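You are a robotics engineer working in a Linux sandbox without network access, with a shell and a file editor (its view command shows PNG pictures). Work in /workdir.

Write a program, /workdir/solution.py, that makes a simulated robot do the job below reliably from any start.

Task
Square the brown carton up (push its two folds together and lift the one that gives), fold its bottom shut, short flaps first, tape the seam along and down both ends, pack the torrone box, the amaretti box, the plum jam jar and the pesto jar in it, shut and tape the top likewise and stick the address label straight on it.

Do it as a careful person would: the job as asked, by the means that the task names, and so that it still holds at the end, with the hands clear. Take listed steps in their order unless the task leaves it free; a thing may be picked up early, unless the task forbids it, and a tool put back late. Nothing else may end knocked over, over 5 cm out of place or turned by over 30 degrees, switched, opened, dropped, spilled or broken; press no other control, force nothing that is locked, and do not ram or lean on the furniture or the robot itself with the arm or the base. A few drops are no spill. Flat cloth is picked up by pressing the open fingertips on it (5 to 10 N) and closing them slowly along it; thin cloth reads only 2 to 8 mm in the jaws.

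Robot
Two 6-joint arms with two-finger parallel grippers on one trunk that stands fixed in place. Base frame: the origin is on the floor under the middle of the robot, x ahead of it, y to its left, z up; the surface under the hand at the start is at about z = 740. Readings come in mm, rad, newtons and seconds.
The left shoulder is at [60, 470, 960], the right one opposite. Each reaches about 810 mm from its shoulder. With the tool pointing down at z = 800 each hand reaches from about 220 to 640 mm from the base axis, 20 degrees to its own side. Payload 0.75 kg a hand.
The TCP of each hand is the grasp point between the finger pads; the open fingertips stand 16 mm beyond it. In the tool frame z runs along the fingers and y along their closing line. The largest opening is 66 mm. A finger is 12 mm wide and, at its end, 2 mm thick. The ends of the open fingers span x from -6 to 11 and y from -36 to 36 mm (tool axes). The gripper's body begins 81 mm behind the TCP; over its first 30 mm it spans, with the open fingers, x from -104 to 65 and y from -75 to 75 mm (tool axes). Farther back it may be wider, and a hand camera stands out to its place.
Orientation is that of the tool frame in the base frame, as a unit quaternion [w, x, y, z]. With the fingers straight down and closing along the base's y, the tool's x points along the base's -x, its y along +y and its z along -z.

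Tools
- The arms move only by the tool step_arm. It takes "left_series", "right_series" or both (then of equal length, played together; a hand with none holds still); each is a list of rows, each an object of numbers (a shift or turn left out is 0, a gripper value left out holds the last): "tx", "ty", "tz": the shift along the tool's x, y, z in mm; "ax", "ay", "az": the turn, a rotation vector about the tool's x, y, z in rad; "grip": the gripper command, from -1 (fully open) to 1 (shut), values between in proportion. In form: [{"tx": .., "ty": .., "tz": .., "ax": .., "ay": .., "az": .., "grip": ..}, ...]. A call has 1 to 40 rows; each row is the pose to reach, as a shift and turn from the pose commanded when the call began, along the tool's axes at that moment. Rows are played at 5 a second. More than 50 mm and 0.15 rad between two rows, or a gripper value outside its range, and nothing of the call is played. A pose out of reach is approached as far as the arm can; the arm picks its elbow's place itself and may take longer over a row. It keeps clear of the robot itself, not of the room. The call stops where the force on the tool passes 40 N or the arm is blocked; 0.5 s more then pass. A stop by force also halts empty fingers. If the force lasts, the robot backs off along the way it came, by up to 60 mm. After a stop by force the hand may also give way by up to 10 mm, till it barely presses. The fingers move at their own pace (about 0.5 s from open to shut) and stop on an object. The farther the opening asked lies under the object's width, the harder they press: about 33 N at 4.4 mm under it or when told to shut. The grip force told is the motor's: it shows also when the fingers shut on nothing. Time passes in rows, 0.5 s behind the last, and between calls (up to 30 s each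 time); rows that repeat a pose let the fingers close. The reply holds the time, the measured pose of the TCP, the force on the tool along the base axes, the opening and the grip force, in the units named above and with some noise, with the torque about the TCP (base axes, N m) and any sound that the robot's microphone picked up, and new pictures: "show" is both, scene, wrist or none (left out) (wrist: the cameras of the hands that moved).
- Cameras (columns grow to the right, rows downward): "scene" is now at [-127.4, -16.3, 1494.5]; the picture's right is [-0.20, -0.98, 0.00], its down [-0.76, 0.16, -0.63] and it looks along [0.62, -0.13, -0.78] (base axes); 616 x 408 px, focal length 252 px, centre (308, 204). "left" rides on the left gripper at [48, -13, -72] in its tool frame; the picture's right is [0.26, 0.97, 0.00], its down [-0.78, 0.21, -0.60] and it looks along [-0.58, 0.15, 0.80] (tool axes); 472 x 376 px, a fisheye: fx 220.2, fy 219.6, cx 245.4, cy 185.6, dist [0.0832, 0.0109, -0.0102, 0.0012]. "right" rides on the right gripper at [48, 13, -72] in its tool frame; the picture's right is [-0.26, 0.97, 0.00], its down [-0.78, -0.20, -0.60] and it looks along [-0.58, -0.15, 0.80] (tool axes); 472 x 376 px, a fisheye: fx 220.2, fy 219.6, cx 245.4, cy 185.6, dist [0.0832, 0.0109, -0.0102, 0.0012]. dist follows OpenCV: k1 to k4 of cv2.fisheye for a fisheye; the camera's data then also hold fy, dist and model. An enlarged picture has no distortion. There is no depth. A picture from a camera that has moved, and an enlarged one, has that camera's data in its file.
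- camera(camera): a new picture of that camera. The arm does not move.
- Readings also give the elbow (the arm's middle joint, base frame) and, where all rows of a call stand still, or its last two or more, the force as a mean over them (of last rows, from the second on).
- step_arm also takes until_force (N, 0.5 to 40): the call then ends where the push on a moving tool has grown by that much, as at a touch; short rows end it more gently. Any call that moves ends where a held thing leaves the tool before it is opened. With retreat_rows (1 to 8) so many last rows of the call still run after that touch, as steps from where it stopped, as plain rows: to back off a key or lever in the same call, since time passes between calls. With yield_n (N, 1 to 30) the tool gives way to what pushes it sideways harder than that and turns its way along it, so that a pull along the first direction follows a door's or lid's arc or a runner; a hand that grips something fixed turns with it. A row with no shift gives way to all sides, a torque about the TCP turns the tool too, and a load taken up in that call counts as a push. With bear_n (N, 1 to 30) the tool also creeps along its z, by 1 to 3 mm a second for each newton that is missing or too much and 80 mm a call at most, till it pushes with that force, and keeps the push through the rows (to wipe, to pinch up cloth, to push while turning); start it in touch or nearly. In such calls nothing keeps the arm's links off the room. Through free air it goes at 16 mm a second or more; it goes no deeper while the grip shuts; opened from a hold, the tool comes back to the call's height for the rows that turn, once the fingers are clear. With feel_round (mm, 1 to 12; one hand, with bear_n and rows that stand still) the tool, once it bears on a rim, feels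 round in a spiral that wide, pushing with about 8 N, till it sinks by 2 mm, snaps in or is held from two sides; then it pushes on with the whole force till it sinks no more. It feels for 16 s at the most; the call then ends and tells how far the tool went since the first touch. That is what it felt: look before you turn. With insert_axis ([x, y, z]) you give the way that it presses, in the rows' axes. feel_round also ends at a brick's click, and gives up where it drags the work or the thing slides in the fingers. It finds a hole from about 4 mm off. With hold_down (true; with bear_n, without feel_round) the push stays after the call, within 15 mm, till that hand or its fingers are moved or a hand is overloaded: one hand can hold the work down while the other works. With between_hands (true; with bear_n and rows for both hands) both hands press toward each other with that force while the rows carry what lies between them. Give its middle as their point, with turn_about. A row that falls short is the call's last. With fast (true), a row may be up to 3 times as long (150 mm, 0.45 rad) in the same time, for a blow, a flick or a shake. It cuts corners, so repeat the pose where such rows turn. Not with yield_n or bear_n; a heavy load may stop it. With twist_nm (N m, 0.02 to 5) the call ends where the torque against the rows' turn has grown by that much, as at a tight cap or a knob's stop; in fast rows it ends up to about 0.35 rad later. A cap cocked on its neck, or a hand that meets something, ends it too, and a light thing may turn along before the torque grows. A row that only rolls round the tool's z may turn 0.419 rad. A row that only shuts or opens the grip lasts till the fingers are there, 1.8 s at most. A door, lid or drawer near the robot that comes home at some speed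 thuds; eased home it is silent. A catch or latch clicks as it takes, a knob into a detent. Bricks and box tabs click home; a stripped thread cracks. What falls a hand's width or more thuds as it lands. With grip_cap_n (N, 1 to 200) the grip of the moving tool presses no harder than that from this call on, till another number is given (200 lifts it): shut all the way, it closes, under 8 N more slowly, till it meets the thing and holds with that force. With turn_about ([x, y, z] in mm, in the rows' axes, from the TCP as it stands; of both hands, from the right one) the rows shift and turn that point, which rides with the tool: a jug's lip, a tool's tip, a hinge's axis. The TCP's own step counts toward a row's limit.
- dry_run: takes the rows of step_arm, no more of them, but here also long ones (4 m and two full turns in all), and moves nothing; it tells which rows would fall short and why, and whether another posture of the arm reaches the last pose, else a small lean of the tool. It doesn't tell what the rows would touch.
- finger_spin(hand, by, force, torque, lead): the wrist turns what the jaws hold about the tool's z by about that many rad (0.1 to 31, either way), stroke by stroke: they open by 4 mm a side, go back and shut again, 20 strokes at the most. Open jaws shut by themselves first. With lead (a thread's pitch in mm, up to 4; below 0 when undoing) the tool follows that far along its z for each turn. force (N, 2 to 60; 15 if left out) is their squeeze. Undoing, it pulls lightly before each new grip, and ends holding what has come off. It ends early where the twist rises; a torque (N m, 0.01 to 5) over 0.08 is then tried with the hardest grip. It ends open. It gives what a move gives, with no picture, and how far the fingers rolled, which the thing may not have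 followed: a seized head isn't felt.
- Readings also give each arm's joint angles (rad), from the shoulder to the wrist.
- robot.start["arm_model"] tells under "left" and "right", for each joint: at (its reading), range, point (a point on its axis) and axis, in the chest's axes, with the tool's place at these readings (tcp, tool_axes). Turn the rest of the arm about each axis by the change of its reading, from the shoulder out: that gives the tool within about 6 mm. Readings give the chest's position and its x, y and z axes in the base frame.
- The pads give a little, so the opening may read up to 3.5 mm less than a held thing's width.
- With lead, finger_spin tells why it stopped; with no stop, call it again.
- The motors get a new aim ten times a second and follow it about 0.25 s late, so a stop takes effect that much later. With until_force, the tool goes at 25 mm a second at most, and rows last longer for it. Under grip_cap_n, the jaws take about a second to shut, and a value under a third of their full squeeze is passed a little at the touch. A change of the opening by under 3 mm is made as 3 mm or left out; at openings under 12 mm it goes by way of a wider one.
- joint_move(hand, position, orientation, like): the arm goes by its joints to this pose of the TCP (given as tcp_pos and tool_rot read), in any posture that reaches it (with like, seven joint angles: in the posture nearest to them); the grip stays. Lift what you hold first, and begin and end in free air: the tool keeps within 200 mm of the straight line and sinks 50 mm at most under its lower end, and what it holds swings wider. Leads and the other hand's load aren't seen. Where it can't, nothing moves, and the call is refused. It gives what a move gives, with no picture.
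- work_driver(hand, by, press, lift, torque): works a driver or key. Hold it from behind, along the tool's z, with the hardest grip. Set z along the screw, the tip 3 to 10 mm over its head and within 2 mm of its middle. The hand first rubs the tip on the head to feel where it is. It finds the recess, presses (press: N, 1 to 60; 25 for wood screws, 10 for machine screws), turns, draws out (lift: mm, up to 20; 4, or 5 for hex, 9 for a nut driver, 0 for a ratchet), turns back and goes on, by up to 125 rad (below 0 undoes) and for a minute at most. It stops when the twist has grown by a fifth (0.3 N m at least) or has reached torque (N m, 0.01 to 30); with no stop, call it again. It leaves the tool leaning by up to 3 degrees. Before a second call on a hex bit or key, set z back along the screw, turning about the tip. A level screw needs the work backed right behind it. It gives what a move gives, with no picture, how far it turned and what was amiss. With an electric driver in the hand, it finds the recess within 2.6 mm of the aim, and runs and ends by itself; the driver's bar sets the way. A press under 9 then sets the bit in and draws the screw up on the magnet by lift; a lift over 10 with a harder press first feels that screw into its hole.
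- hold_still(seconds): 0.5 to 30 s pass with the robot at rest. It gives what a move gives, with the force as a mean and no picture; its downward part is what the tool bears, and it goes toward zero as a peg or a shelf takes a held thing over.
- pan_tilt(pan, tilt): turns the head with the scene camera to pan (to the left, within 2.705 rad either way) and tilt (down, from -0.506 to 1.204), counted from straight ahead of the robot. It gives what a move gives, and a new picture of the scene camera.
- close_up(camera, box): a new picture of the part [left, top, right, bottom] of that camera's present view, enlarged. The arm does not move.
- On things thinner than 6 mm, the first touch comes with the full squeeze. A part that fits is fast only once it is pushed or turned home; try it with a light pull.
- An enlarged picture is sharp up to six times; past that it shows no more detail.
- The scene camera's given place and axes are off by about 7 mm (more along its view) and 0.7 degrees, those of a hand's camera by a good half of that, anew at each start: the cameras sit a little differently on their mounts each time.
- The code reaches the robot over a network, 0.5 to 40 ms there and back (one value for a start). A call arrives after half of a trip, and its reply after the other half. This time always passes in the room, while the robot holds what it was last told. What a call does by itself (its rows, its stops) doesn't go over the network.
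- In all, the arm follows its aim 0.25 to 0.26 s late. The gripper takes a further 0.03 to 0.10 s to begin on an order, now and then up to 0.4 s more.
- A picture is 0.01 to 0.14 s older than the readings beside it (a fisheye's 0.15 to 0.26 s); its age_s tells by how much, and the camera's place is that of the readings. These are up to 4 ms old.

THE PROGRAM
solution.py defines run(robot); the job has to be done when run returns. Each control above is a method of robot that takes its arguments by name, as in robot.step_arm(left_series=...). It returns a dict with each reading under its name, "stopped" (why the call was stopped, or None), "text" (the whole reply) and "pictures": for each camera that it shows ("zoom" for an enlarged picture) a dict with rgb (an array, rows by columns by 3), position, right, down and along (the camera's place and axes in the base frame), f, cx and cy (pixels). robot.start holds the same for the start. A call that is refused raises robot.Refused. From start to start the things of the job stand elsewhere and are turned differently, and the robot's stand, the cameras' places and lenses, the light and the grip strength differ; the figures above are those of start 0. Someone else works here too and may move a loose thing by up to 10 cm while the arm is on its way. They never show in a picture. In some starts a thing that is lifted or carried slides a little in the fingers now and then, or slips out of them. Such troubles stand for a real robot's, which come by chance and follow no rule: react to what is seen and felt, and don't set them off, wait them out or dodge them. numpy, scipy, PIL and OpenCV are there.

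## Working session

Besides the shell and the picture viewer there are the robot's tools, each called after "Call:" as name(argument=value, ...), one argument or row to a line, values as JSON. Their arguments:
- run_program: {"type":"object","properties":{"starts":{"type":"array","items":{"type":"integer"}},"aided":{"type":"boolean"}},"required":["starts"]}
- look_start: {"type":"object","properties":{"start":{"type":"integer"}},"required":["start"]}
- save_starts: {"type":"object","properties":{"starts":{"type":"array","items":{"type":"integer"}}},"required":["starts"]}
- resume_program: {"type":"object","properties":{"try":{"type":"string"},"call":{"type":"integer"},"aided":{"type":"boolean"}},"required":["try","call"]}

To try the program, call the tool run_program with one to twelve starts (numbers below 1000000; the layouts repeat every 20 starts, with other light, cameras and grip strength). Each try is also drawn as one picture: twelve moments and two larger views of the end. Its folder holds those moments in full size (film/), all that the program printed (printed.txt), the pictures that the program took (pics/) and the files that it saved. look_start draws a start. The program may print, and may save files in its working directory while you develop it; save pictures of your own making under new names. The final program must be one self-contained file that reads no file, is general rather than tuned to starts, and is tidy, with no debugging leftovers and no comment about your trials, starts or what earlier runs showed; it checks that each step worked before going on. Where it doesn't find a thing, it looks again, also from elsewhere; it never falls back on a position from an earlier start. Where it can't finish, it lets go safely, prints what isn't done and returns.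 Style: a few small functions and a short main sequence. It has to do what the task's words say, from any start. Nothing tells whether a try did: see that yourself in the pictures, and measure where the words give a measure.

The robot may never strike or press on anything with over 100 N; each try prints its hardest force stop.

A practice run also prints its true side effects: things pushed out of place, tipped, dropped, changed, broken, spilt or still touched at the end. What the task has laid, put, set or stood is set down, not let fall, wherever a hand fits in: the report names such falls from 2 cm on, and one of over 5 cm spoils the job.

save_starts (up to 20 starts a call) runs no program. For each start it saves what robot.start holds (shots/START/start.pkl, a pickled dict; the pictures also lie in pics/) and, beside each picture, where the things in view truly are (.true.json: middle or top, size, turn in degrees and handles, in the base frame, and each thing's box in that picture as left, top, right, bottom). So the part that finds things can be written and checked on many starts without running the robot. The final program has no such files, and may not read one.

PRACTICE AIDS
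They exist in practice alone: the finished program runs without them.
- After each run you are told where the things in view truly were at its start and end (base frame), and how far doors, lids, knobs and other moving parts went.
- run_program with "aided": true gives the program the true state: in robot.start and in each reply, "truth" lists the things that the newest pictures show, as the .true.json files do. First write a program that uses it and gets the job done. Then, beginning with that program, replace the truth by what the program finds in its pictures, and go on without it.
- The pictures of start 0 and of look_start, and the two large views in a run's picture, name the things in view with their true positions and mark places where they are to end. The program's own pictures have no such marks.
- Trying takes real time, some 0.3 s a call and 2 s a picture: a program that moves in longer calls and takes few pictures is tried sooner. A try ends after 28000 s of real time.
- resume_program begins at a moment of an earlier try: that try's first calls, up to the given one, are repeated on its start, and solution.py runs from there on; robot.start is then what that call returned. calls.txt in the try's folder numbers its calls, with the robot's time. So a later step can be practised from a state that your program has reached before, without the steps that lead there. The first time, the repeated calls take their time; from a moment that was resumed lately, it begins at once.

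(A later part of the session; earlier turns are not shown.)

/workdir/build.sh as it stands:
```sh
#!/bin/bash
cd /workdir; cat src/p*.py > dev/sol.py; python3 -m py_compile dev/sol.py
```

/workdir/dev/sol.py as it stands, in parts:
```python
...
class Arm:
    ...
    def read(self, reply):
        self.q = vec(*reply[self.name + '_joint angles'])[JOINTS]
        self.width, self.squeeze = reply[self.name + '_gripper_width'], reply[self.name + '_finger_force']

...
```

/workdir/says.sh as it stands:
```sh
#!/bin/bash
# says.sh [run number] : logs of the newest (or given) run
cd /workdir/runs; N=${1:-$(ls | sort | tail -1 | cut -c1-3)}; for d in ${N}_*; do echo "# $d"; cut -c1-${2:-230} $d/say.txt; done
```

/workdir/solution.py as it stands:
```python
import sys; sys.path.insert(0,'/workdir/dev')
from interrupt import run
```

Call:
run_program(
  starts=[303,277,291,302],
)

```text
start 303: the program ran to its end; ended at 1227 s after 886 calls; force stops 0; side effects: none; picture: runs/120_start303/film.png
truly, at the start (base frame, mm): brown carton middle [383.0, -190.0, 742.0], turned -107.0 degrees; torrone box middle [313.0, 33.0, 755.0], turned 51.0 degrees; brown carton inside top [336.0, -176.0, 823.0], turned -107.0 degrees; amaretti box middle [447.0, 56.0, 758.0], turned -80.0 degrees; plum jam jar middle [270.0, 156.0, 770.0], turned 31.0 degrees; pesto jar middle [434.0, 205.0, 770.0], turned 59.0 degrees; address label middle [558.0, 45.0, 815.0], turned -97.0 degrees; brown carton left bottom flap middle [305.0, -130.0, 748.0], turned to 0.0 degrees (shut 90.0, open 0.0); brown carton front bottom flap middle [291.0, -162.0, 742.0], turned to 0.0 degrees (shut 90.0, open 0.0); brown carton left wall middle [393.0, -156.0, 748.0],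 turned to 2.0 degrees (shut 90.0, open 0.0); label feeder middle [584.0, 42.0, 777.0], turned -97.0 degrees; brown carton left top flap middle [482.0, -183.0, 748.0], turned to 0.0 degrees (shut 90.0, open 0.0); brown carton back bottom flap middle [244.0, -315.0, 751.0], turned to 0.0 degrees (shut 90.0, open 0.0); brown carton back wall middle [337.0, -343.0, 751.0], turned to 178.0 degrees (shut 90.0, open 0.0); brown carton front top flap middle [475.0, -218.0, 742.0], turned to 0.0 degrees (shut 90.0, open 0.0); brown carton back top flap middle [429.0, -371.0, 751.0], turned to 0.0 degrees (shut 90.0, open 0.0)
truly, at the end (base frame, mm): brown carton middle [416.0, 9.0, 797.0], turned -91.0 degrees; torrone box middle [328.0, -76.0, 762.0], turned -4.0 degrees; amaretti box middle [333.0, 91.0, 765.0], turned -1.0 degrees; plum jam jar middle [372.0, 5.0, 774.0], turned 29.0 degrees; pesto jar middle [293.0, 4.0, 774.0], turned 60.0 degrees; address label middle [558.0, 45.0, 815.0], turned -97.0 degrees; red tape gun middle [499.0, -618.0, 769.0], turned 15.0 degrees; brown carton left top flap middle [335.0, 161.0, 867.0], turned to -63.9 degrees (shut 90.0, open 0.0); brown carton right top flap middle [333.0, -147.0, 865.0], turned to -66.8 degrees (shut 90.0, open 0.0); brown carton left wall middle [336.0, 124.0, 797.0], turned to 87.6 degrees (shut 90.0, open 0.0); brown carton right wall middle [332.0, -109.0, 797.0], turned to 87.6 degrees (shut 90.0, open 0.0)
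truly, parts that move: brown carton left bottom flap turns from 90 (shut) to 0 (open) degrees: 0 at the start, 0 to 161.8 on the way, 90 at the end; brown carton front bottom flap turns from 90 (shut) to 0 (open) degrees: 0 at the start, 0 to 90.5 on the way, 90.3 at the end; brown carton left wall turns from 90 (shut) to 0 (open) degrees: 2 at the start, 2 to 135 on the way, 87.6 at the end; brown carton left top flap turns from 90 (shut) to 0 (open) degrees: 0 at the start, -107.4 to 0 on the way, -63.9 at the end; brown carton back bottom flap turns from 90 (shut) to 0 (open) degrees: 0 at the start, 0 to 90.6 on the way, 90.3 at the end; brown carton back wall turns from 90 (shut) to 0 (open) degrees: 178 at the start, 45 to 178 on the way, 92.4 at the end; brown carton front top flap turns from 90 (shut) to 0 (open) degrees: 0 at the start, -103.2 to 0.7 on the way, -61.1 at the end; brown carton back top flap turns from 90 (shut) to 0 (open) degrees: 0 at the start, -103.6 to 2.8 on the way, -61.7 at the end

start 277: the program ran to its end; ended at 1208 s after 865 calls; force stops 0; side effects: none; picture: runs/120_start277/film.png
truly, at the start (base frame, mm): brown carton middle [345.0, -170.0, 742.0], turned -90.0 degrees; torrone box middle [310.0, 45.0, 755.0], turned -89.0 degrees; brown carton inside top [295.0, -170.0, 823.0], turned -90.0 degrees; amaretti box middle [393.0, 40.0, 758.0], turned -89.0 degrees; plum jam jar middle [223.0, 106.0, 770.0], turned 140.0 degrees; pesto jar middle [308.0, 180.0, 770.0], turned 1.0 degrees; address label middle [505.0, 40.0, 815.0], turned -90.0 degrees; brown carton front top flap middle [441.0, -170.0, 742.0], turned to 0.0 degrees (shut 90.0, open 0.0); brown carton back wall middle [345.0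, -330.0, 751.0], turned to 178.0 degrees (shut 90.0, open 0.0); brown carton left wall middle [345.0, -135.0, 748.0], turned to 2.0 degrees (shut 90.0, open 0.0); brown carton left top flap middle [437.0, -135.0, 748.0], turned to 0.0 degrees (shut 90.0, open 0.0); brown carton back top flap middle [441.0, -330.0, 751.0], turned to 0.0 degrees (shut 90.0, open 0.0); brown carton front bottom flap middle [249.0, -170.0, 742.0], turned to 0.0 degrees (shut 90.0, open 0.0); brown carton left bottom flap middle [253.0, -135.0, 748.0], turned to 0.0 degrees (shut 90.0, open 0.0); brown carton back bottom flap middle [249.0, -330.0, 751.0], turned to 0.0 degrees (shut 90.0, open 0.0); label feeder middle [531.0, 40.0, 777.0], turned -90.0 degrees
truly, at the end (base frame, mm): brown carton middle [412.0, 13.0, 797.0], turned -89.0 degrees; torrone box middle [338.0, -74.0, 762.0], turned 4.0 degrees; amaretti box middle [328.0, 92.0, 765.0], turned 1.0 degrees; plum jam jar middle [372.0, 8.0, 774.0], turned 139.0 degrees; pesto jar middle [295.0, 3.0, 774.0], turned 4.0 degrees; address label middle [505.0, 40.0, 815.0], turned -90.0 degrees; red tape gun middle [446.0, -635.0, 769.0], turned 16.0 degrees; brown carton left top flap middle [325.0, 161.0, 867.0], turned to -64.1 degrees (shut 90.0, open 0.0); brown carton right top flap middle [336.0, -146.0, 866.0], turned to -65.3 degrees (shut 90.0, open 0.0); brown carton left wall middle [327.0, 124.0, 797.0], turned to 87.6 degrees (shut 90.0, open 0.0); brown carton right wall middle [333.0, -109.0, 797.0], turned to 87.6 degrees (shut 90.0, open 0.0)
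truly, parts that move: brown carton front top flap turns from 90 (shut) to 0 (open) degrees: 0 at the start, -107 to 1.2 on the way, -63.7 at the end; brown carton back wall turns from 90 (shut) to 0 (open) degrees: 178 at the start, 45 to 178 on the way, 92.4 at the end; brown carton left wall turns from 90 (shut) to 0 (open) degrees: 2 at the start, 2 to 135 on the way, 87.6 at the end; brown carton left top flap turns from 90 (shut) to 0 (open) degrees: 0 at the start, -107.6 to 0 on the way, -64.1 at the end; brown carton back top flap turns from 90 (shut) to 0 (open) degrees: 0 at the start, -103.4 to 2 on the way, -61.6 at the end; brown carton front bottom flap turns from 90 (shut) to 0 (open) degrees: 0 at the start, -0.5 to 90.5 on the way, 90.2 at the end; brown carton left bottom flap turns from 90 (shut) to 0 (open) degrees: 0 at the start, 0 to 160.2 on the way, 90 at the end; brown carton back bottom flap turns from 90 (shut) to 0 (open) degrees: 0 at the start, -0.4 to 90.6 on the way, 90.3 at the end

start 291: the program ran to its end; ended at 1266 s after 888 calls; force stops 0; side effects: none; picture: runs/120_start291/film.png
truly, at the start (base frame, mm): brown carton middle [328.0, -267.0, 742.0], turned -74.0 degrees; torrone box middle [367.0, -11.0, 755.0], turned -99.0 degrees; brown carton inside top [280.0, -280.0, 823.0], turned -74.0 degrees; amaretti box middle [261.0, 157.0, 758.0], turned 171.0 degrees; plum jam jar middle [226.0, -59.0, 770.0], turned -86.0 degrees; pesto jar middle [222.0, 56.0, 770.0], turned -177.0 degrees; address label middle [500.0, 86.0, 815.0], turned -103.0 degrees; brown carton left wall middle [318.0, -233.0, 748.0], turned to 2.0 degrees (shut 90.0, open 0.0); brown carton back wall middle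 [372.0, -420.0, 751.0], turned to 178.0 degrees (shut 90.0, open 0.0); brown carton front top flap middle [421.0, -240.0, 742.0], turned to 0.0 degrees (shut 90.0, open 0.0); brown carton left top flap middle [407.0, -208.0, 748.0], turned to 0.0 degrees (shut 90.0, open 0.0); brown carton back top flap middle [464.0, -394.0, 751.0], turned to 0.0 degrees (shut 90.0, open 0.0); brown carton front bottom flap middle [235.0, -293.0, 742.0], turned to 0.0 degrees (shut 90.0, open 0.0); brown carton left bottom flap middle [229.0, -258.0, 748.0], turned to 0.0 degrees (shut 90.0, open 0.0); brown carton back bottom flap middle [279.0, -447.0, 751.0], turned to 0.0 degrees (shut 90.0, open 0.0); label feeder middle [526.0, 80.0, 777.0], turned -103.0 degrees
truly, at the end (base frame, mm): brown carton middle [418.0, 27.0, 797.0], turned -88.0 degrees; torrone box middle [338.0, -60.0, 762.0], turned 179.0 degrees; amaretti box middle [332.0, 107.0, 765.0], turned -178.0 degrees; plum jam jar middle [377.0, 21.0, 774.0], turned -85.0 degrees; pesto jar middle [297.0, 20.0, 774.0], turned -175.0 degrees; red tape gun middle [461.0, -662.0, 769.0], turned 2.0 degrees; brown carton left top flap middle [330.0, 174.0, 867.0], turned to -64.2 degrees (shut 90.0, open 0.0); brown carton right top flap middle [342.0, -133.0, 865.0], turned to -66.7 degrees (shut 90.0, open 0.0); leaflet middle [711.0, -356.0, 873.0], turned -92.0 degrees; brown carton left wall middle [332.0, 138.0, 797.0], turned to 87.6 degrees (shut 90.0, open 0.0)
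truly, parts that move: brown carton left wall turns from 90 (shut) to 0 (open) degrees: 2 at the start, 2 to 135 on the way, 87.6 at the end; brown carton back wall turns from 90 (shut) to 0 (open) degrees: 178 at the start, 45 to 178 on the way, 92.4 at the end; brown carton front top flap turns from 90 (shut) to 0 (open) degrees: 0 at the start, -104.3 to 0.9 on the way, -61.9 at the end; brown carton left top flap turns from 90 (shut) to 0 (open) degrees: 0 at the start, -107.8 to 0 on the way, -64.2 at the end; brown carton back top flap turns from 90 (shut) to 0 (open) degrees: 0 at the start, -104.5 to 2 on the way, -62.1 at the end; brown carton front bottom flap turns from 90 (shut) to 0 (open) degrees: 0 at the start, -1.8 to 90.5 on the way, 90.2 at the end; brown carton left bottom flap turns from 90 (shut) to 0 (open) degrees: 0 at the start, 0 to 159.8 on the way, 90 at the end; brown carton back bottom flap turns from 90 (shut) to 0 (open) degrees: 0 at the start, -1.9 to 90.6 on the way, 90.3 at the end

start 302: the program ran to its end; ended at 1316 s after 919 calls; force stops 0; side effects: none; picture: runs/120_start302/film.png
truly, at the start (base frame, mm): brown carton middle [387.0, -164.0, 742.0], turned -61.0 degrees; torrone box middle [315.0, 50.0, 755.0], turned -90.0 degrees; brown carton inside top [343.0, -187.0, 823.0], turned -61.0 degrees; amaretti box middle [397.0, 77.0, 758.0], turned -88.0 degrees; plum jam jar middle [237.0, -7.0, 770.0], turned 7.0 degrees; pesto jar middle [225.0, 67.0, 770.0], turned -88.0 degrees; address label middle [498.0, 108.0, 815.0], turned -82.0 degrees; brown carton left bottom flap middle [289.0, -177.0, 748.0], turned to 0.0 degrees (shut 90.0, open 0.0); brown carton left wall middle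 [370.0, -133.0, 748.0], turned to 2.0 degrees (shut 90.0, open 0.0); brown carton front bottom flap middle [302.0, -210.0, 742.0], turned to 0.0 degrees (shut 90.0, open 0.0); brown carton back wall middle [464.0, -304.0, 751.0], turned to 178.0 degrees (shut 90.0, open 0.0); brown carton back bottom flap middle [379.0, -350.0, 751.0], turned to 0.0 degrees (shut 90.0, open 0.0); brown carton left top flap middle [451.0, -89.0, 748.0], turned to 0.0 degrees (shut 90.0, open 0.0); brown carton front top flap middle [471.0, -117.0, 742.0], turned to 0.0 degrees (shut 90.0, open 0.0); brown carton back top flap middle [548.0, -258.0, 751.0], turned to 0.0 degrees (shut 90.0, open 0.0); label feeder middle [524.0, 111.0, 777.0], turned -82.0 degrees
truly, at the end (base frame, mm): brown carton middle [407.0, 13.0, 797.0], turned -91.0 degrees; torrone box middle [327.0, -72.0, 762.0], turned 0.0 degrees; amaretti box middle [333.0, 93.0, 765.0], turned -1.0 degrees; plum jam jar middle [372.0, 9.0, 774.0], turned 8.0 degrees; pesto jar middle [292.0, 9.0, 774.0], turned -87.0 degrees; address label middle [498.0, 108.0, 815.0], turned -82.0 degrees; red tape gun middle [488.0, -578.0, 769.0], turned 15.0 degrees; brown carton left top flap middle [325.0, 163.0, 867.0], turned to -63.3 degrees (shut 90.0, open 0.0); brown carton right top flap middle [326.0, -144.0, 865.0], turned to -66.8 degrees (shut 90.0, open 0.0); brown carton left wall middle [326.0, 127.0, 797.0], turned to 87.6 degrees (shut 90.0, open 0.0); brown carton right wall middle [324.0, -107.0, 797.0], turned to 87.6 degrees (shut 90.0, open 0.0)
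truly, parts that move: brown carton left bottom flap turns from 90 (shut) to 0 (open) degrees: 0 at the start, 0 to 164.1 on the way, 90 at the end; brown carton left wall turns from 90 (shut) to 0 (open) degrees: 2 at the start, 2 to 135 on the way, 87.6 at the end; brown carton front bottom flap turns from 90 (shut) to 0 (open) degrees: 0 at the start, 0 to 90.5 on the way, 90.2 at the end; brown carton back wall turns from 90 (shut) to 0 (open) degrees: 178 at the start, 45 to 178 on the way, 92.4 at the end; brown carton back bottom flap turns from 90 (shut) to 0 (open) degrees: 0 at the start, 0 to 90.6 on the way, 90.3 at the end; brown carton left top flap turns from 90 (shut) to 0 (open) degrees: 0 at the start, -106.2 to 0 on the way, -63.3 at the end; brown carton front top flap turns from 90 (shut) to 0 (open) degrees: 0 at the start, -107.8 to 1 on the way, -64.1 at the end; brown carton back top flap turns from 90 (shut) to 0 (open) degrees: 0 at the start, -103.3 to 1.2 on the way, -61.3 at the end
```

```bash
cd /workdir; ./build.sh; awk 'length>120' dev/sol.py; wc -l dev/sol.py; python3 -m pyflakes dev/sol.py 2>&1 | head; ./says.sh 120 | grep -v == | head -60
```

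```text
2445 dev/sol.py
python3.13: No module named pyflakes
# 120_start277
  break tape gun h2 8/8 back from [406 -530 10 0] at [389 -663 762] call 126
   RETRY 126 'injected') park_gun:1975 drag_gun:1907 move_to:1806
    empty right [333 -569 762] 132
  break torrone box h78 10/31 back from [312 46 -89] at [382 140 835] call 175
   RETRY 175 'injected') set_aside:1881 move_to:1806
    empty left [311 45 758] 179
  break plum jam jar h14 13/28 back from [224 107 0 0] at [308 275 771] call 221
   RETRY 221 'injected') set_aside:1881 move_to:1806
    empty left [225 105 758] 225
  break pesto jar h14 7/14 back from [309 182 0 0] at [399 244 772] call 268
   RETRY 268 'injected') set_aside:1881 move_to:1806
    empty left [310 182 759] 272
  break amaretti box h14 20/20 LOWER from [372 43 -73] at [400 385 757] call 327
   RETRY 327 'injected') set_aside:1881 move_to:1806
    empty left [399 385 758] 329
   336 head amarett MISS 0.00 [372 43 -73]  
   tape 564 [26 24 48 46 28 25 21 20 22 17 14 10 7]
  break torrone box h172 32/42 back from [576 399 1] at [331 50 904] call 665
   RETRY 665 'injected') pack:2022
    empty left [576 399 754] 669
  break amaretti box h172 18/35 back from [401 385 0] at [357 215 929] call 721
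   RETRY 721 'injected') pack:2022
    empty left [401 386 757] 725
  break plum jam jar h172 13/39 back from [581 309 0 0] at [520 260 930] call 781
   RETRY 781 'injected') pack:2022
    empty left [582 308 758] 785
  break pesto jar h172 12/36 back from [489 311 0 0] at [456 265 932] call 827
   RETRY 827 'injected') pack:2022
    empty left [488 312 757] 831
 * 865 packed C   l[397 476 1021]F[0 -1 -4] r[394 -472 1024]F[2 1 -0]
# 120_start291
  break tape gun h2 6/6 back from [440 -603 7 0] at [413 -687 763] call 122
   RETRY 122 'injected') park_gun:1975 drag_gun:1907 move_to:1806
    empty right [366 -638 760] 128
  break amaretti box h14 9/21 back from [255 153 -9] at [391 236 770] call 170
   RETRY 170 'injected') set_aside:1881 move_to:1806
    empty left [255 153 755] 174
  break torrone box h14 25/29 back from [362 -20 78] at [407 284 772] call 217
   RETRY 217 'injected') set_aside:1881 move_to:1806
    empty left [360 -20 752] 221
  break pesto jar h14 7/24 back from [219 53 -0 0] at [304 127 770] call 266
   RETRY 266 'injected') set_aside:1881 move_to:1806
    empty left [218 53 758] 270
  ! 287 left hand out of reach, approached as far as the arm can row 1 (row 1: the arm would meet the robot's body; short by 5.0 mm and 0.017 rad)
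  ! 288 left hand out of reach, approached as far as the arm can row 1 (row 1: the arm would meet the robot's body; short by 12.0 mm and 0.017 rad)
  break plum jam jar h14 7/24 back from [223 -62 -0 0] at [281 41 773] call 317
   RETRY 317 'injected') set_aside:1881 move_to:1806
    empty left [225 -64 759] 321
  ! 337 left hand out of reach, approached as far as the arm can row 3 (row 3: the arm would meet the robot's body; short by 11.0 mm and 0.0 rad)
  !! stopped 403 stopped in row 3 (right hand): the held thing left the tool; the comma
   tape 584 [15 13 59 54 49 41 33 28 27 28 25 22 18]
  break torrone box h172 19/35 back from [411 341 1] at [347 164 930] call 685
   RETRY 685 'injected') pack:2022
    empty left [412 340 754] 689
  break amaretti box h172 28/38 back from [580 340 0] at [328 100 919] call 741
   RETRY 741 'injected') pack:2022
    empty left [580 341 752] 745
  break plum jam jar h172 33/33 back from [485 250 0 0] at [368 19 764] call 799
   RETRY 799 'injected') pack:2022
```

```bash
cd /workdir; diff state/sol_116.py dev/sol.py; cat kin.sh
```

```text
251a252,255
>     def freedom(self, track):
>         """How far the joints keep from their limits, and the wrist from standing straight, where it locks."""
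>         return min(self.slack(track).min(), np.abs(track[:, 4]).min() - 0.1)
> 
1046c1050
<                         150 * arm.slack(track).min() - 12)
---
>                         150 * arm.freedom(track) - 12)
1747c1751
<     arm.way += [at(z=path[2][2, 3] - path[1][2, 3]) @ grasp, *path[3:-2]]
---
>     arm.way += [at(z=path[2][2, 3] - path[1][2, 3]) @ grasp, *path[3:-1]]
1769c1773,1774
<     nearest = np.argmin([distance(arm.pose, pose) for pose in arm.way])
---
>     leg = np.argmin([distance(start, arm.pose) + distance(arm.pose, end) - distance(start, end)
>                      for start, end in pairwise([*arm.way, arm.way[-1]])])
1771c1776
<     rig.play({arm: [*way[nearest:0:-1], at(z=8) @ way[0]]}, speed=110)
---
>     rig.play({arm: [*way[leg:0:-1], at(z=8) @ way[0]]}, speed=110)
1839c1844
<     for leans, width in (([0], 0.3 * thing.size[0]), ([40, -40], 0)):
---
>     for leans, width in (([0], 0.3 * thing.size[0]), ([40, -40, 52, -52], 0)):
1972a1978,1988
> def set_one_aside(rig, waiting):
>     """Sets aside the first of the goods that the fingers can get round, and failing that another."""
>     *likelier, last = sorted(waiting, key=lambda thing: -min(5, grasping_room(rig, rig.left, thing, thing.pose)))
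>     for thing in likelier:
>         with suppress(Trouble):
>             insist(rig, set_aside, thing, rig.busy)
>             return thing
>     insist(rig, set_aside, last, rig.busy)
>     return last
> 
> 
1974c1990
<     """Sets the gun aside, and then the goods: the boxes first, unless something is in the way of the fingers."""
---
>     """Sets the gun aside, and then the goods, the boxes first."""
1979,1981c1995
<         thing = max(waiting, key=lambda thing: min(5, grasping_room(rig, rig.left, thing, thing.pose)))
<         insist(rig, set_aside, thing, rig.busy)
<         waiting.remove(thing)
---
>         waiting.remove(set_one_aside(rig, waiting))
2340,2341c2354,2355
< def empty_hand(rig, arm):
<     if arm.holds and arm.held is rig.gun and arm.mass:
---
> def take_back(rig, arm):
>     if arm.held is rig.gun and arm.mass:
2345c2359
<     elif arm.holds:
---
>     else:
2349,2354c2363,2380
<     else:
<         if arm.held:
<             arm.held.dropped = True
<         if arm.held is rig.gun:
<             rig.gun.put(arm.pose)
<         release(rig, arm, min(66, arm.width + 8))
---
> 
> 
> def lower_load(rig, arm):
>     lowest = apply(arm.pose, np.r_[arm.load, hand_points(round(arm.width))])[:, 2].min()
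>     rig.play({arm: [at(z=TABLE - lowest) @ arm.pose]}, speed=40, touch=True)
> 
> 
> def empty_hand(rig, arm):
>     """Sets what the hand holds down where it came from, or failing that straight below, and lets go."""
>     for set_down in (take_back, take_back, take_back, lower_load):
>         with suppress(Trouble):
>             if arm.holds:
>                 set_down(rig, arm)
>     if arm.held:
>         arm.held.dropped = True
>     if arm.held is rig.gun:
>         rig.gun.put(arm.pose)
>     release(rig, arm, min(66, arm.width + 8))
2367,2368c2393
<             if not arm.held:
<                 rig.rest(arm)
---
>             rig.rest(arm)
2375d2399
<             check(not any(arm.held for arm in rig.arms), 'a hand cannot set down what it holds')
#!/bin/bash
cd /workdir; ./build.sh; cd dev; (python3 kin.py 1 2 3 6 9 > /tmp/s1 2>&1 & python3 kin.py 11 12 16 18 19 > /tmp/s2 2>&1; wait); cat /tmp/s1 /tmp/s2 | cut -c1-400
```

```bash
cd /workdir; cp dev/sol.py solution.py; cp dev/sol.py state/sol_121.py; rm -rf state/src_121; cp -r src state/src_121; python3 -c "import ast;ast.parse(open('solution.py').read())"; grep -n "open(\|import " solution.py | head -20
```

```text
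6:import re
7:from collections import namedtuple
8:from contextlib import suppress
9:from functools import cache, cached_property, partial
10:from itertools import islice, pairwise, product
12:import cv2
13:import numpy as np
14:from numpy.linalg import inv, norm
15:from scipy.spatial.transform import Rotation
1371:def pop_open(rig):
1458:        pop_open(rig)
```

Call:
run_program(
  starts=[320,321,322,323,324,325,326,327,328,329,330,337],
)

```text
start 320: the program ran to its end; ended at 1291 s after 854 calls; force stops 0; side effects: none; picture: runs/121_start320/film.png
truly, at the start (base frame, mm): brown carton middle [357.0, -122.0, 742.0], turned -78.0 degrees; torrone box middle [370.0, 230.0, 755.0], turned 90.0 degrees; brown carton inside top [309.0, -133.0, 823.0], turned -78.0 degrees; amaretti box middle [451.0, 140.0, 758.0], turned 88.0 degrees; plum jam jar middle [285.0, 119.0, 770.0], turned -88.0 degrees; pesto jar middle [268.0, 240.0, 770.0], turned -101.0 degrees; address label middle [580.0, 196.0, 815.0], turned -70.0 degrees; brown carton left wall middle [350.0, -88.0, 748.0], turned to 2.0 degrees (shut 90.0, open 0.0); brown carton left bottom flap middle [260.0, -107.0, 748.0], turned to 0.0 degrees (shut 90.0, open 0.0); brown carton front bottom flap middle [263.0, -143.0, 742.0], turned to 0.0 degrees (shut 90.0, open 0.0); brown carton left top flap middle [440.0, -68.0, 748.0], turned to 0.0 degrees (shut 90.0, open 0.0); brown carton front top flap middle [451.0, -101.0, 742.0], turned to 0.0 degrees (shut 90.0, open 0.0); brown carton back wall middle [392.0, -278.0, 751.0], turned to 178.0 degrees (shut 90.0, open 0.0); brown carton back bottom flap middle [297.0, -299.0, 751.0], turned to 0.0 degrees (shut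 90.0, open 0.0); brown carton back top flap middle [486.0, -258.0, 751.0], turned to 0.0 degrees (shut 90.0, open 0.0); label feeder middle [604.0, 205.0, 777.0], turned -70.0 degrees
truly, at the end (base frame, mm): brown carton middle [406.0, -147.0, 797.0], turned -56.0 degrees; address label middle [377.0, -175.0, 855.0], turned -147.0 degrees; brown carton right top flap middle [381.0, -259.0, 848.0], turned to 92.1 degrees (shut 90.0, open 0.0); brown carton right wall middle [404.0, -292.0, 797.0], turned to 87.7 degrees (shut 90.0, open 0.0); red tape gun middle [507.0, -444.0, 769.0], turned 15.0 degrees; brown carton back top flap middle [307.0, -220.0, 853.0], turned to 90.2 degrees (shut 90.0, open 0.0); brown carton back wall middle [273.0, -242.0, 797.0], turned to 92.3 degrees (shut 90.0, open 0.0); brown carton front top flap middle [372.0, -169.0, 853.0], turned to 90.3 degrees (shut 90.0, open 0.0); brown carton left top flap middle [299.0, -130.0, 849.0], turned to 90.0 degrees (shut 90.0, open 0.0); label feeder middle [604.0, 205.0, 777.0], turned -70.0 degrees
truly, parts that move: brown carton left wall turns from 90 (shut) to 0 (open) degrees: 2 at the start, 2 to 135 on the way, 87.7 at the end; brown carton left bottom flap turns from 90 (shut) to 0 (open) degrees: 0 at the start, 0 to 157.2 on the way, 89.7 at the end; brown carton front bottom flap turns from 90 (shut) to 0 (open) degrees: 0 at the start, 0 to 90.4 on the way, 90 at the end; brown carton left top flap turns from 90 (shut) to 0 (open) degrees: 0 at the start, -107.9 to 143.5 on the way, 90 at the end; brown carton front top flap turns from 90 (shut) to 0 (open) degrees: 0 at the start, -109.4 to 90.3 on the way, 90.3 at the end; brown carton back wall turns from 90 (shut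) to 0 (open) degrees: 178 at the start, 45 to 178 on the way, 92.3 at the end; brown carton back bottom flap turns from 90 (shut) to 0 (open) degrees: 0 at the start, 0 to 90.6 on the way, 90 at the end; brown carton back top flap turns from 90 (shut) to 0 (open) degrees: 0 at the start, -103.5 to 90.4 on the way, 90.2 at the end
The carton is packed, taped and labelled.

start 321: the program ran to its end; ended at 1282 s after 861 calls; force stops 0; side effects: none; picture: runs/121_start321/film.png
truly, at the start (base frame, mm): brown carton middle [468.0, -93.0, 742.0], turned -92.0 degrees; torrone box middle [485.0, 149.0, 755.0], turned 35.0 degrees; brown carton inside top [419.0, -91.0, 823.0], turned -92.0 degrees; amaretti box middle [477.0, 274.0, 758.0], turned -5.0 degrees; plum jam jar middle [339.0, 110.0, 770.0], turned -73.0 degrees; pesto jar middle [298.0, 189.0, 770.0], turned -90.0 degrees; address label middle [620.0, 188.0, 815.0], turned -74.0 degrees; brown carton left bottom flap middle [377.0, -54.0, 748.0], turned to 0.0 degrees (shut 90.0, open 0.0); brown carton front bottom flap middle [372.0, -89.0, 742.0], turned to 0.0 degrees (shut 90.0, open 0.0); brown carton left wall middle [470.0, -58.0, 748.0], turned to 2.0 degrees (shut 90.0, open 0.0); brown carton back bottom flap middle [365.0, -248.0, 751.0], turned to 0.0 degrees (shut 90.0, open 0.0); brown carton back wall middle [461.0, -253.0, 751.0], turned to 178.0 degrees (shut 90.0, open 0.0); brown carton left top flap middle [562.0, -62.0, 748.0], turned to 0.0 degrees (shut 90.0, open 0.0); brown carton front top flap middle [565.0, -97.0, 742.0], turned to 0.0 degrees (shut 90.0, open 0.0); brown carton back top flap middle [558.0, -257.0, 751.0], turned to 0.0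 degrees (shut 90.0, open 0.0); label feeder middle [645.0, 195.0, 777.0], turned -74.0 degrees
truly, at the end (base frame, mm): brown carton middle [435.0, -153.0, 797.0], turned -57.0 degrees; address label middle [404.0, -180.0, 855.0], turned -147.0 degrees; brown carton right top flap middle [408.0, -265.0, 848.0], turned to 92.3 degrees (shut 90.0, open 0.0); brown carton right wall middle [432.0, -298.0, 797.0], turned to 87.6 degrees (shut 90.0, open 0.0); brown carton back top flap middle [335.0, -226.0, 853.0], turned to 90.1 degrees (shut 90.0, open 0.0); red tape gun middle [555.0, -467.0, 769.0], turned 10.0 degrees; brown carton back wall middle [301.0, -248.0, 797.0], turned to 92.4 degrees (shut 90.0, open 0.0); brown carton front top flap middle [401.0, -175.0, 853.0], turned to 90.3 degrees (shut 90.0, open 0.0); brown carton left top flap middle [328.0, -136.0, 849.0], turned to 90.0 degrees (shut 90.0, open 0.0)
truly, parts that move: brown carton left bottom flap turns from 90 (shut) to 0 (open) degrees: 0 at the start, 0 to 162.6 on the way, 89.7 at the end; brown carton front bottom flap turns from 90 (shut) to 0 (open) degrees: 0 at the start, -1.3 to 90.5 on the way, 90 at the end; brown carton left wall turns from 90 (shut) to 0 (open) degrees: 2 at the start, 2 to 135 on the way, 87.6 at the end; brown carton back bottom flap turns from 90 (shut) to 0 (open) degrees: 0 at the start, -1.4 to 90.7 on the way, 90 at the end; brown carton back wall turns from 90 (shut) to 0 (open) degrees: 178 at the start, 45 to 178 on the way, 92.4 at the end; brown carton left top flap turns from 90 (shut) to 0 (open) degrees: 0 at the start, -110.5 to 143.7 on the way, 90 at the end; brown carton front top flap turns from 90 (shut) to 0 (open) degrees: 0 at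 the start, -108.5 to 90.3 on the way, 90.3 at the end; brown carton back top flap turns from 90 (shut) to 0 (open) degrees: 0 at the start, -109.3 to 90.3 on the way, 90.1 at the end
The carton is packed, taped and labelled.

start 322: the program ran to its end; ended at 1301 s after 871 calls; force stops 0; side effects: none; picture: runs/121_start322/film.png
truly, at the start (base frame, mm): brown carton middle [387.0, -164.0, 742.0], turned -61.0 degrees; torrone box middle [315.0, 50.0, 755.0], turned -90.0 degrees; brown carton inside top [343.0, -187.0, 823.0], turned -61.0 degrees; amaretti box middle [397.0, 77.0, 758.0], turned -88.0 degrees; plum jam jar middle [237.0, -7.0, 770.0], turned 7.0 degrees; pesto jar middle [225.0, 67.0, 770.0], turned -88.0 degrees; address label middle [498.0, 108.0, 815.0], turned -82.0 degrees; label feeder middle [524.0, 111.0, 777.0], turned -82.0 degrees; brown carton left top flap middle [451.0, -89.0, 748.0], turned to 0.0 degrees (shut 90.0, open 0.0); brown carton left wall middle [370.0, -133.0, 748.0], turned to 2.0 degrees (shut 90.0, open 0.0); brown carton front top flap middle [471.0, -117.0, 742.0], turned to 0.0 degrees (shut 90.0, open 0.0); brown carton left bottom flap middle [289.0, -177.0, 748.0], turned to 0.0 degrees (shut 90.0, open 0.0); brown carton front bottom flap middle [302.0, -210.0, 742.0], turned to 0.0 degrees (shut 90.0, open 0.0); brown carton back bottom flap middle [379.0, -350.0, 751.0], turned to 0.0 degrees (shut 90.0, open 0.0); brown carton back wall middle [464.0, -304.0, 751.0], turned to 178.0 degrees (shut 90.0, open 0.0); brown carton back top flap middle [548.0, -258.0, 751.0], turned to 0.0 degrees (shut 90.0, open 0.0)
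truly, at the end (base frame, mm): brown carton middle [402.0, -148.0, 797.0], turned -58.0 degrees; address label middle [371.0, -173.0, 855.0], turned -149.0 degrees; brown carton right top flap middle [373.0, -260.0, 848.0], turned to 92.2 degrees (shut 90.0, open 0.0); red tape gun middle [454.0, -548.0, 769.0], turned 30.0 degrees; brown carton right wall middle [396.0, -293.0, 797.0], turned to 87.7 degrees (shut 90.0, open 0.0); brown carton back top flap middle [301.0, -219.0, 853.0], turned to 90.2 degrees (shut 90.0, open 0.0); brown carton front top flap middle [367.0, -170.0, 853.0], turned to 90.3 degrees (shut 90.0, open 0.0); brown carton back wall middle [266.0, -240.0, 797.0], turned to 92.3 degrees (shut 90.0, open 0.0); brown carton left top flap middle [295.0, -129.0, 849.0], turned to 90.0 degrees (shut 90.0, open 0.0)
truly, parts that move: brown carton left top flap turns from 90 (shut) to 0 (open) degrees: 0 at the start, -108.2 to 143.5 on the way, 90 at the end; brown carton left wall turns from 90 (shut) to 0 (open) degrees: 2 at the start, 2 to 135 on the way, 87.7 at the end; brown carton front top flap turns from 90 (shut) to 0 (open) degrees: 0 at the start, -107.1 to 90.3 on the way, 90.3 at the end; brown carton left bottom flap turns from 90 (shut) to 0 (open) degrees: 0 at the start, 0 to 165.4 on the way, 89.7 at the end; brown carton front bottom flap turns from 90 (shut) to 0 (open) degrees: 0 at the start, 0 to 90.6 on the way, 90 at the end; brown carton back bottom flap turns from 90 (shut) to 0 (open) degrees: 0 at the start, 0 to 90.6 on the way, 90 at the end; brown carton back wall turns from 90 (shut) to 0 (open) degrees: 178 at the start, 45 to 178 on the way, 92.3 at the end; brown carton back top flap turns from 90 (shut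) to 0 (open) degrees: 0 at the start, -103.4 to 90.4 on the way, 90.2 at the end
The carton is packed, taped and labelled.

start 323: the program ran to its end; ended at 1278 s after 885 calls; force stops 0; side effects: none; picture: runs/121_start323/film.png
truly, at the start (base frame, mm): brown carton middle [383.0, -190.0, 742.0], turned -107.0 degrees; torrone box middle [313.0, 33.0, 755.0], turned 51.0 degrees; brown carton inside top [336.0, -176.0, 823.0], turned -107.0 degrees; amaretti box middle [447.0, 56.0, 758.0], turned -80.0 degrees; plum jam jar middle [270.0, 156.0, 770.0], turned 31.0 degrees; pesto jar middle [434.0, 205.0, 770.0], turned 59.0 degrees; address label middle [558.0, 45.0, 815.0], turned -97.0 degrees; brown carton left wall middle [393.0, -156.0, 748.0], turned to 2.0 degrees (shut 90.0, open 0.0); brown carton left bottom flap middle [305.0, -130.0, 748.0], turned to 0.0 degrees (shut 90.0, open 0.0); brown carton front bottom flap middle [291.0, -162.0, 742.0], turned to 0.0 degrees (shut 90.0, open 0.0); brown carton left top flap middle [482.0, -183.0, 748.0], turned to 0.0 degrees (shut 90.0, open 0.0); brown carton front top flap middle [475.0, -218.0, 742.0], turned to 0.0 degrees (shut 90.0, open 0.0); brown carton back wall middle [337.0, -343.0, 751.0], turned to 178.0 degrees (shut 90.0, open 0.0); brown carton back bottom flap middle [244.0, -315.0, 751.0], turned to 0.0 degrees (shut 90.0, open 0.0); brown carton back top flap middle [429.0, -371.0, 751.0], turned to 0.0 degrees (shut 90.0, open 0.0); label feeder middle [584.0, 42.0, 777.0], turned -97.0 degrees
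truly, at the end (base frame, mm): brown carton middle [406.0, -149.0, 797.0], turned -57.0 degrees; address label middle [374.0, -177.0, 855.0], turned -146.0 degrees; brown carton right top flap middle [380.0, -261.0, 848.0], turned to 92.3 degrees (shut 90.0, open 0.0); red tape gun middle [446.0, -545.0, 769.0], turned -3.0 degrees; brown carton right wall middle [403.0, -295.0, 797.0], turned to 87.6 degrees (shut 90.0, open 0.0); brown carton back top flap middle [307.0, -222.0, 853.0], turned to 90.2 degrees (shut 90.0, open 0.0); brown carton front top flap middle [372.0, -172.0, 853.0], turned to 90.3 degrees (shut 90.0, open 0.0); brown carton back wall middle [273.0, -244.0, 797.0], turned to 92.4 degrees (shut 90.0, open 0.0); brown carton left top flap middle [299.0, -132.0, 849.0], turned to 90.0 degrees (shut 90.0, open 0.0)
truly, parts that move: brown carton left wall turns from 90 (shut) to 0 (open) degrees: 2 at the start, 2 to 135 on the way, 87.6 at the end; brown carton left bottom flap turns from 90 (shut) to 0 (open) degrees: 0 at the start, 0 to 166.2 on the way, 89.7 at the end; brown carton front bottom flap turns from 90 (shut) to 0 (open) degrees: 0 at the start, 0 to 90.6 on the way, 90 at the end; brown carton left top flap turns from 90 (shut) to 0 (open) degrees: 0 at the start, -112.3 to 143.7 on the way, 90 at the end; brown carton front top flap turns from 90 (shut) to 0 (open) degrees: 0 at the start, -108.4 to 90.3 on the way, 90.3 at the end; brown carton back wall turns from 90 (shut) to 0 (open) degrees: 178 at the start, 45 to 178 on the way, 92.4 at the end; brown carton back bottom flap turns from 90 (shut) to 0 (open) degrees: 0 at the start, 0 to 90.5 on the way, 90 at the end; brown carton back top flap turns from 90 (shut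) to 0 (open) degrees: 0 at the start, -103.6 to 90.3 on the way, 90.2 at the end
The carton is packed, taped and labelled.

start 324: the program ran to its end; ended at 1301 s after 882 calls; force stops 0; side effects: none; picture: runs/121_start324/film.png
truly, at the start (base frame, mm): brown carton middle [345.0, -70.0, 742.0], turned -90.0 degrees; torrone box middle [310.0, 145.0, 755.0], turned -89.0 degrees; brown carton inside top [295.0, -70.0, 823.0], turned -90.0 degrees; amaretti box middle [393.0, 140.0, 758.0], turned -89.0 degrees; plum jam jar middle [227.0, 105.0, 770.0], turned -90.0 degrees; pesto jar middle [364.0, 256.0, 770.0], turned -8.0 degrees; address label middle [505.0, 140.0, 815.0], turned -90.0 degrees; brown carton left wall middle [345.0, -35.0, 748.0], turned to 2.0 degrees (shut 90.0, open 0.0); brown carton back wall middle [345.0, -230.0, 751.0], turned to 178.0 degrees (shut 90.0, open 0.0); brown carton front bottom flap middle [249.0, -70.0, 742.0], turned to 0.0 degrees (shut 90.0, open 0.0); brown carton left bottom flap middle [253.0, -35.0, 748.0], turned to 0.0 degrees (shut 90.0, open 0.0); brown carton front top flap middle [441.0, -70.0, 742.0], turned to 0.0 degrees (shut 90.0, open 0.0); brown carton left top flap middle [437.0, -35.0, 748.0], turned to 0.0 degrees (shut 90.0, open 0.0); brown carton back bottom flap middle [249.0, -230.0, 751.0], turned to 0.0 degrees (shut 90.0, open 0.0); brown carton back top flap middle [441.0, -230.0, 751.0], turned to 0.0 degrees (shut 90.0, open 0.0); label feeder middle [531.0, 140.0, 777.0], turned -90.0 degrees
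truly, at the end (base frame, mm): brown carton middle [409.0, -154.0, 797.0], turned -59.0 degrees; address label middle [377.0, -181.0, 855.0], turned -149.0 degrees; red tape gun middle [371.0, -445.0, 769.0], turned 9.0 degrees; brown carton right top flap middle [378.0, -265.0, 848.0], turned to 92.2 degrees (shut 90.0, open 0.0); brown carton right wall middle [400.0, -299.0, 797.0], turned to 87.6 degrees (shut 90.0, open 0.0); brown carton back top flap middle [307.0, -222.0, 853.0], turned to 90.0 degrees (shut 90.0, open 0.0); brown carton front top flap middle [374.0, -175.0, 853.0], turned to 90.3 degrees (shut 90.0, open 0.0); brown carton back wall middle [272.0, -243.0, 797.0], turned to 92.4 degrees (shut 90.0, open 0.0); brown carton left top flap middle [302.0, -132.0, 849.0], turned to 90.0 degrees (shut 90.0, open 0.0); label feeder middle [531.0, 140.0, 777.0], turned -90.0 degrees
truly, parts that move: brown carton left wall turns from 90 (shut) to 0 (open) degrees: 2 at the start, 2 to 135 on the way, 87.6 at the end; brown carton back wall turns from 90 (shut) to 0 (open) degrees: 178 at the start, 45 to 178 on the way, 92.4 at the end; brown carton front bottom flap turns from 90 (shut) to 0 (open) degrees: 0 at the start, 0 to 90.6 on the way, 90 at the end; brown carton left bottom flap turns from 90 (shut) to 0 (open) degrees: 0 at the start, 0 to 167.7 on the way, 89.7 at the end; brown carton front top flap turns from 90 (shut) to 0 (open) degrees: 0 at the start, -103.2 to 90.3 on the way, 90.3 at the end; brown carton left top flap turns from 90 (shut) to 0 (open) degrees: 0 at the start, -108.5 to 143.7 on the way, 90 at the end; brown carton back bottom flap turns from 90 (shut) to 0 (open) degrees: 0 at the start, 0 to 90.6 on the way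, 90 at the end; brown carton back top flap turns from 90 (shut) to 0 (open) degrees: 0 at the start, -106.1 to 90.3 on the way, 90 at the end
The carton is packed, taped and labelled.

start 325: the program ran to its end; ended at 1300 s after 910 calls; force stops 0; side effects: none; picture: runs/121_start325/film.png
truly, at the start (base frame, mm): brown carton middle [360.0, -98.0, 742.0], turned -73.0 degrees; torrone box middle [410.0, 310.0, 755.0], turned -157.0 degrees; brown carton inside top [312.0, -112.0, 823.0], turned -73.0 degrees; amaretti box middle [520.0, 127.0, 758.0], turned -88.0 degrees; plum jam jar middle [419.0, 104.0, 770.0], turned 80.0 degrees; pesto jar middle [322.0, 118.0, 770.0], turned 150.0 degrees; address label middle [606.0, 115.0, 815.0], turned -98.0 degrees; brown carton left wall middle [350.0, -64.0, 748.0], turned to 2.0 degrees (shut 90.0, open 0.0); brown carton left bottom flap middle [261.0, -91.0, 748.0], turned to 0.0 degrees (shut 90.0, open 0.0); brown carton front bottom flap middle [267.0, -126.0, 742.0], turned to 0.0 degrees (shut 90.0, open 0.0); brown carton left top flap middle [438.0, -38.0, 748.0], turned to 0.0 degrees (shut 90.0, open 0.0); brown carton front top flap middle [452.0, -71.0, 742.0], turned to 0.0 degrees (shut 90.0, open 0.0); brown carton back wall middle [405.0, -251.0, 751.0], turned to 178.0 degrees (shut 90.0, open 0.0); brown carton back bottom flap middle [313.0, -279.0, 751.0], turned to 0.0 degrees (shut 90.0, open 0.0); brown carton back top flap middle [498.0, -224.0, 751.0], turned to 0.0 degrees (shut 90.0, open 0.0); label feeder middle [632.0, 112.0, 777.0], turned -98.0 degrees
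truly, at the end (base frame, mm): brown carton middle [431.0, -155.0, 797.0], turned -57.0 degrees; address label middle [398.0, -181.0, 855.0], turned -147.0 degrees; brown carton right top flap middle [403.0, -267.0, 848.0], turned to 92.2 degrees (shut 90.0, open 0.0); brown carton right wall middle [427.0, -300.0, 797.0], turned to 87.7 degrees (shut 90.0, open 0.0); brown carton back top flap middle [331.0, -227.0, 853.0], turned to 90.2 degrees (shut 90.0, open 0.0); red tape gun middle [527.0, -436.0, 769.0], turned 11.0 degrees; brown carton back wall middle [296.0, -248.0, 797.0], turned to 92.3 degrees (shut 90.0, open 0.0); brown carton front top flap middle [397.0, -177.0, 853.0], turned to 90.3 degrees (shut 90.0, open 0.0); brown carton left top flap middle [324.0, -137.0, 849.0], turned to 90.0 degrees (shut 90.0, open 0.0)
truly, parts that move: brown carton left wall turns from 90 (shut) to 0 (open) degrees: 2 at the start, 2 to 135 on the way, 87.7 at the end; brown carton left bottom flap turns from 90 (shut) to 0 (open) degrees: 0 at the start, 0 to 164.5 on the way, 89.7 at the end; brown carton front bottom flap turns from 90 (shut) to 0 (open) degrees: 0 at the start, 0 to 90.5 on the way, 90 at the end; brown carton left top flap turns from 90 (shut) to 0 (open) degrees: 0 at the start, -112.2 to 143.6 on the way, 90 at the end; brown carton front top flap turns from 90 (shut) to 0 (open) degrees: 0 at the start, -104.7 to 90.3 on the way, 90.3 at the end; brown carton back wall turns from 90 (shut) to 0 (open) degrees: 178 at the start, 45 to 178 on the way, 92.3 at the end; brown carton back bottom flap turns from 90 (shut) to 0 (open) degrees: 0 at the start, 0 to 90.5 on the way, 90 at the end; brown carton back top flap turns from 90 (shut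) to 0 (open) degrees: 0 at the start, -107 to 90.4 on the way, 90.2 at the end
The carton is packed, taped and labelled.

start 326: the program ran to its end; ended at 1304 s after 890 calls; force stops 0; side effects: none; picture: runs/121_start326/film.png
truly, at the start (base frame, mm): brown carton middle [372.0, -134.0, 742.0], turned -99.0 degrees; torrone box middle [318.0, 86.0, 755.0], turned -98.0 degrees; brown carton inside top [323.0, -126.0, 823.0], turned -99.0 degrees; amaretti box middle [368.0, 254.0, 758.0], turned 61.0 degrees; plum jam jar middle [399.0, 83.0, 770.0], turned -1.0 degrees; pesto jar middle [232.0, 165.0, 770.0], turned -177.0 degrees; address label middle [506.0, 173.0, 815.0], turned -90.0 degrees; brown carton left wall middle [377.0, -99.0, 748.0], turned to 2.0 degrees (shut 90.0, open 0.0); brown carton left bottom flap middle [286.0, -85.0, 748.0], turned to 0.0 degrees (shut 90.0, open 0.0); brown carton front bottom flap middle [277.0, -119.0, 742.0], turned to 0.0 degrees (shut 90.0, open 0.0); brown carton left top flap middle [469.0, -113.0, 748.0], turned to 0.0 degrees (shut 90.0, open 0.0); brown carton front top flap middle [467.0, -148.0, 742.0], turned to 0.0 degrees (shut 90.0, open 0.0); brown carton back wall middle [348.0, -292.0, 751.0], turned to 178.0 degrees (shut 90.0, open 0.0); brown carton back bottom flap middle [253.0, -277.0, 751.0], turned to 0.0 degrees (shut 90.0, open 0.0); brown carton back top flap middle [443.0, -306.0, 751.0], turned to 0.0 degrees (shut 90.0, open 0.0); leaflet middle [625.0, -162.0, 873.0], turned -95.0 degrees
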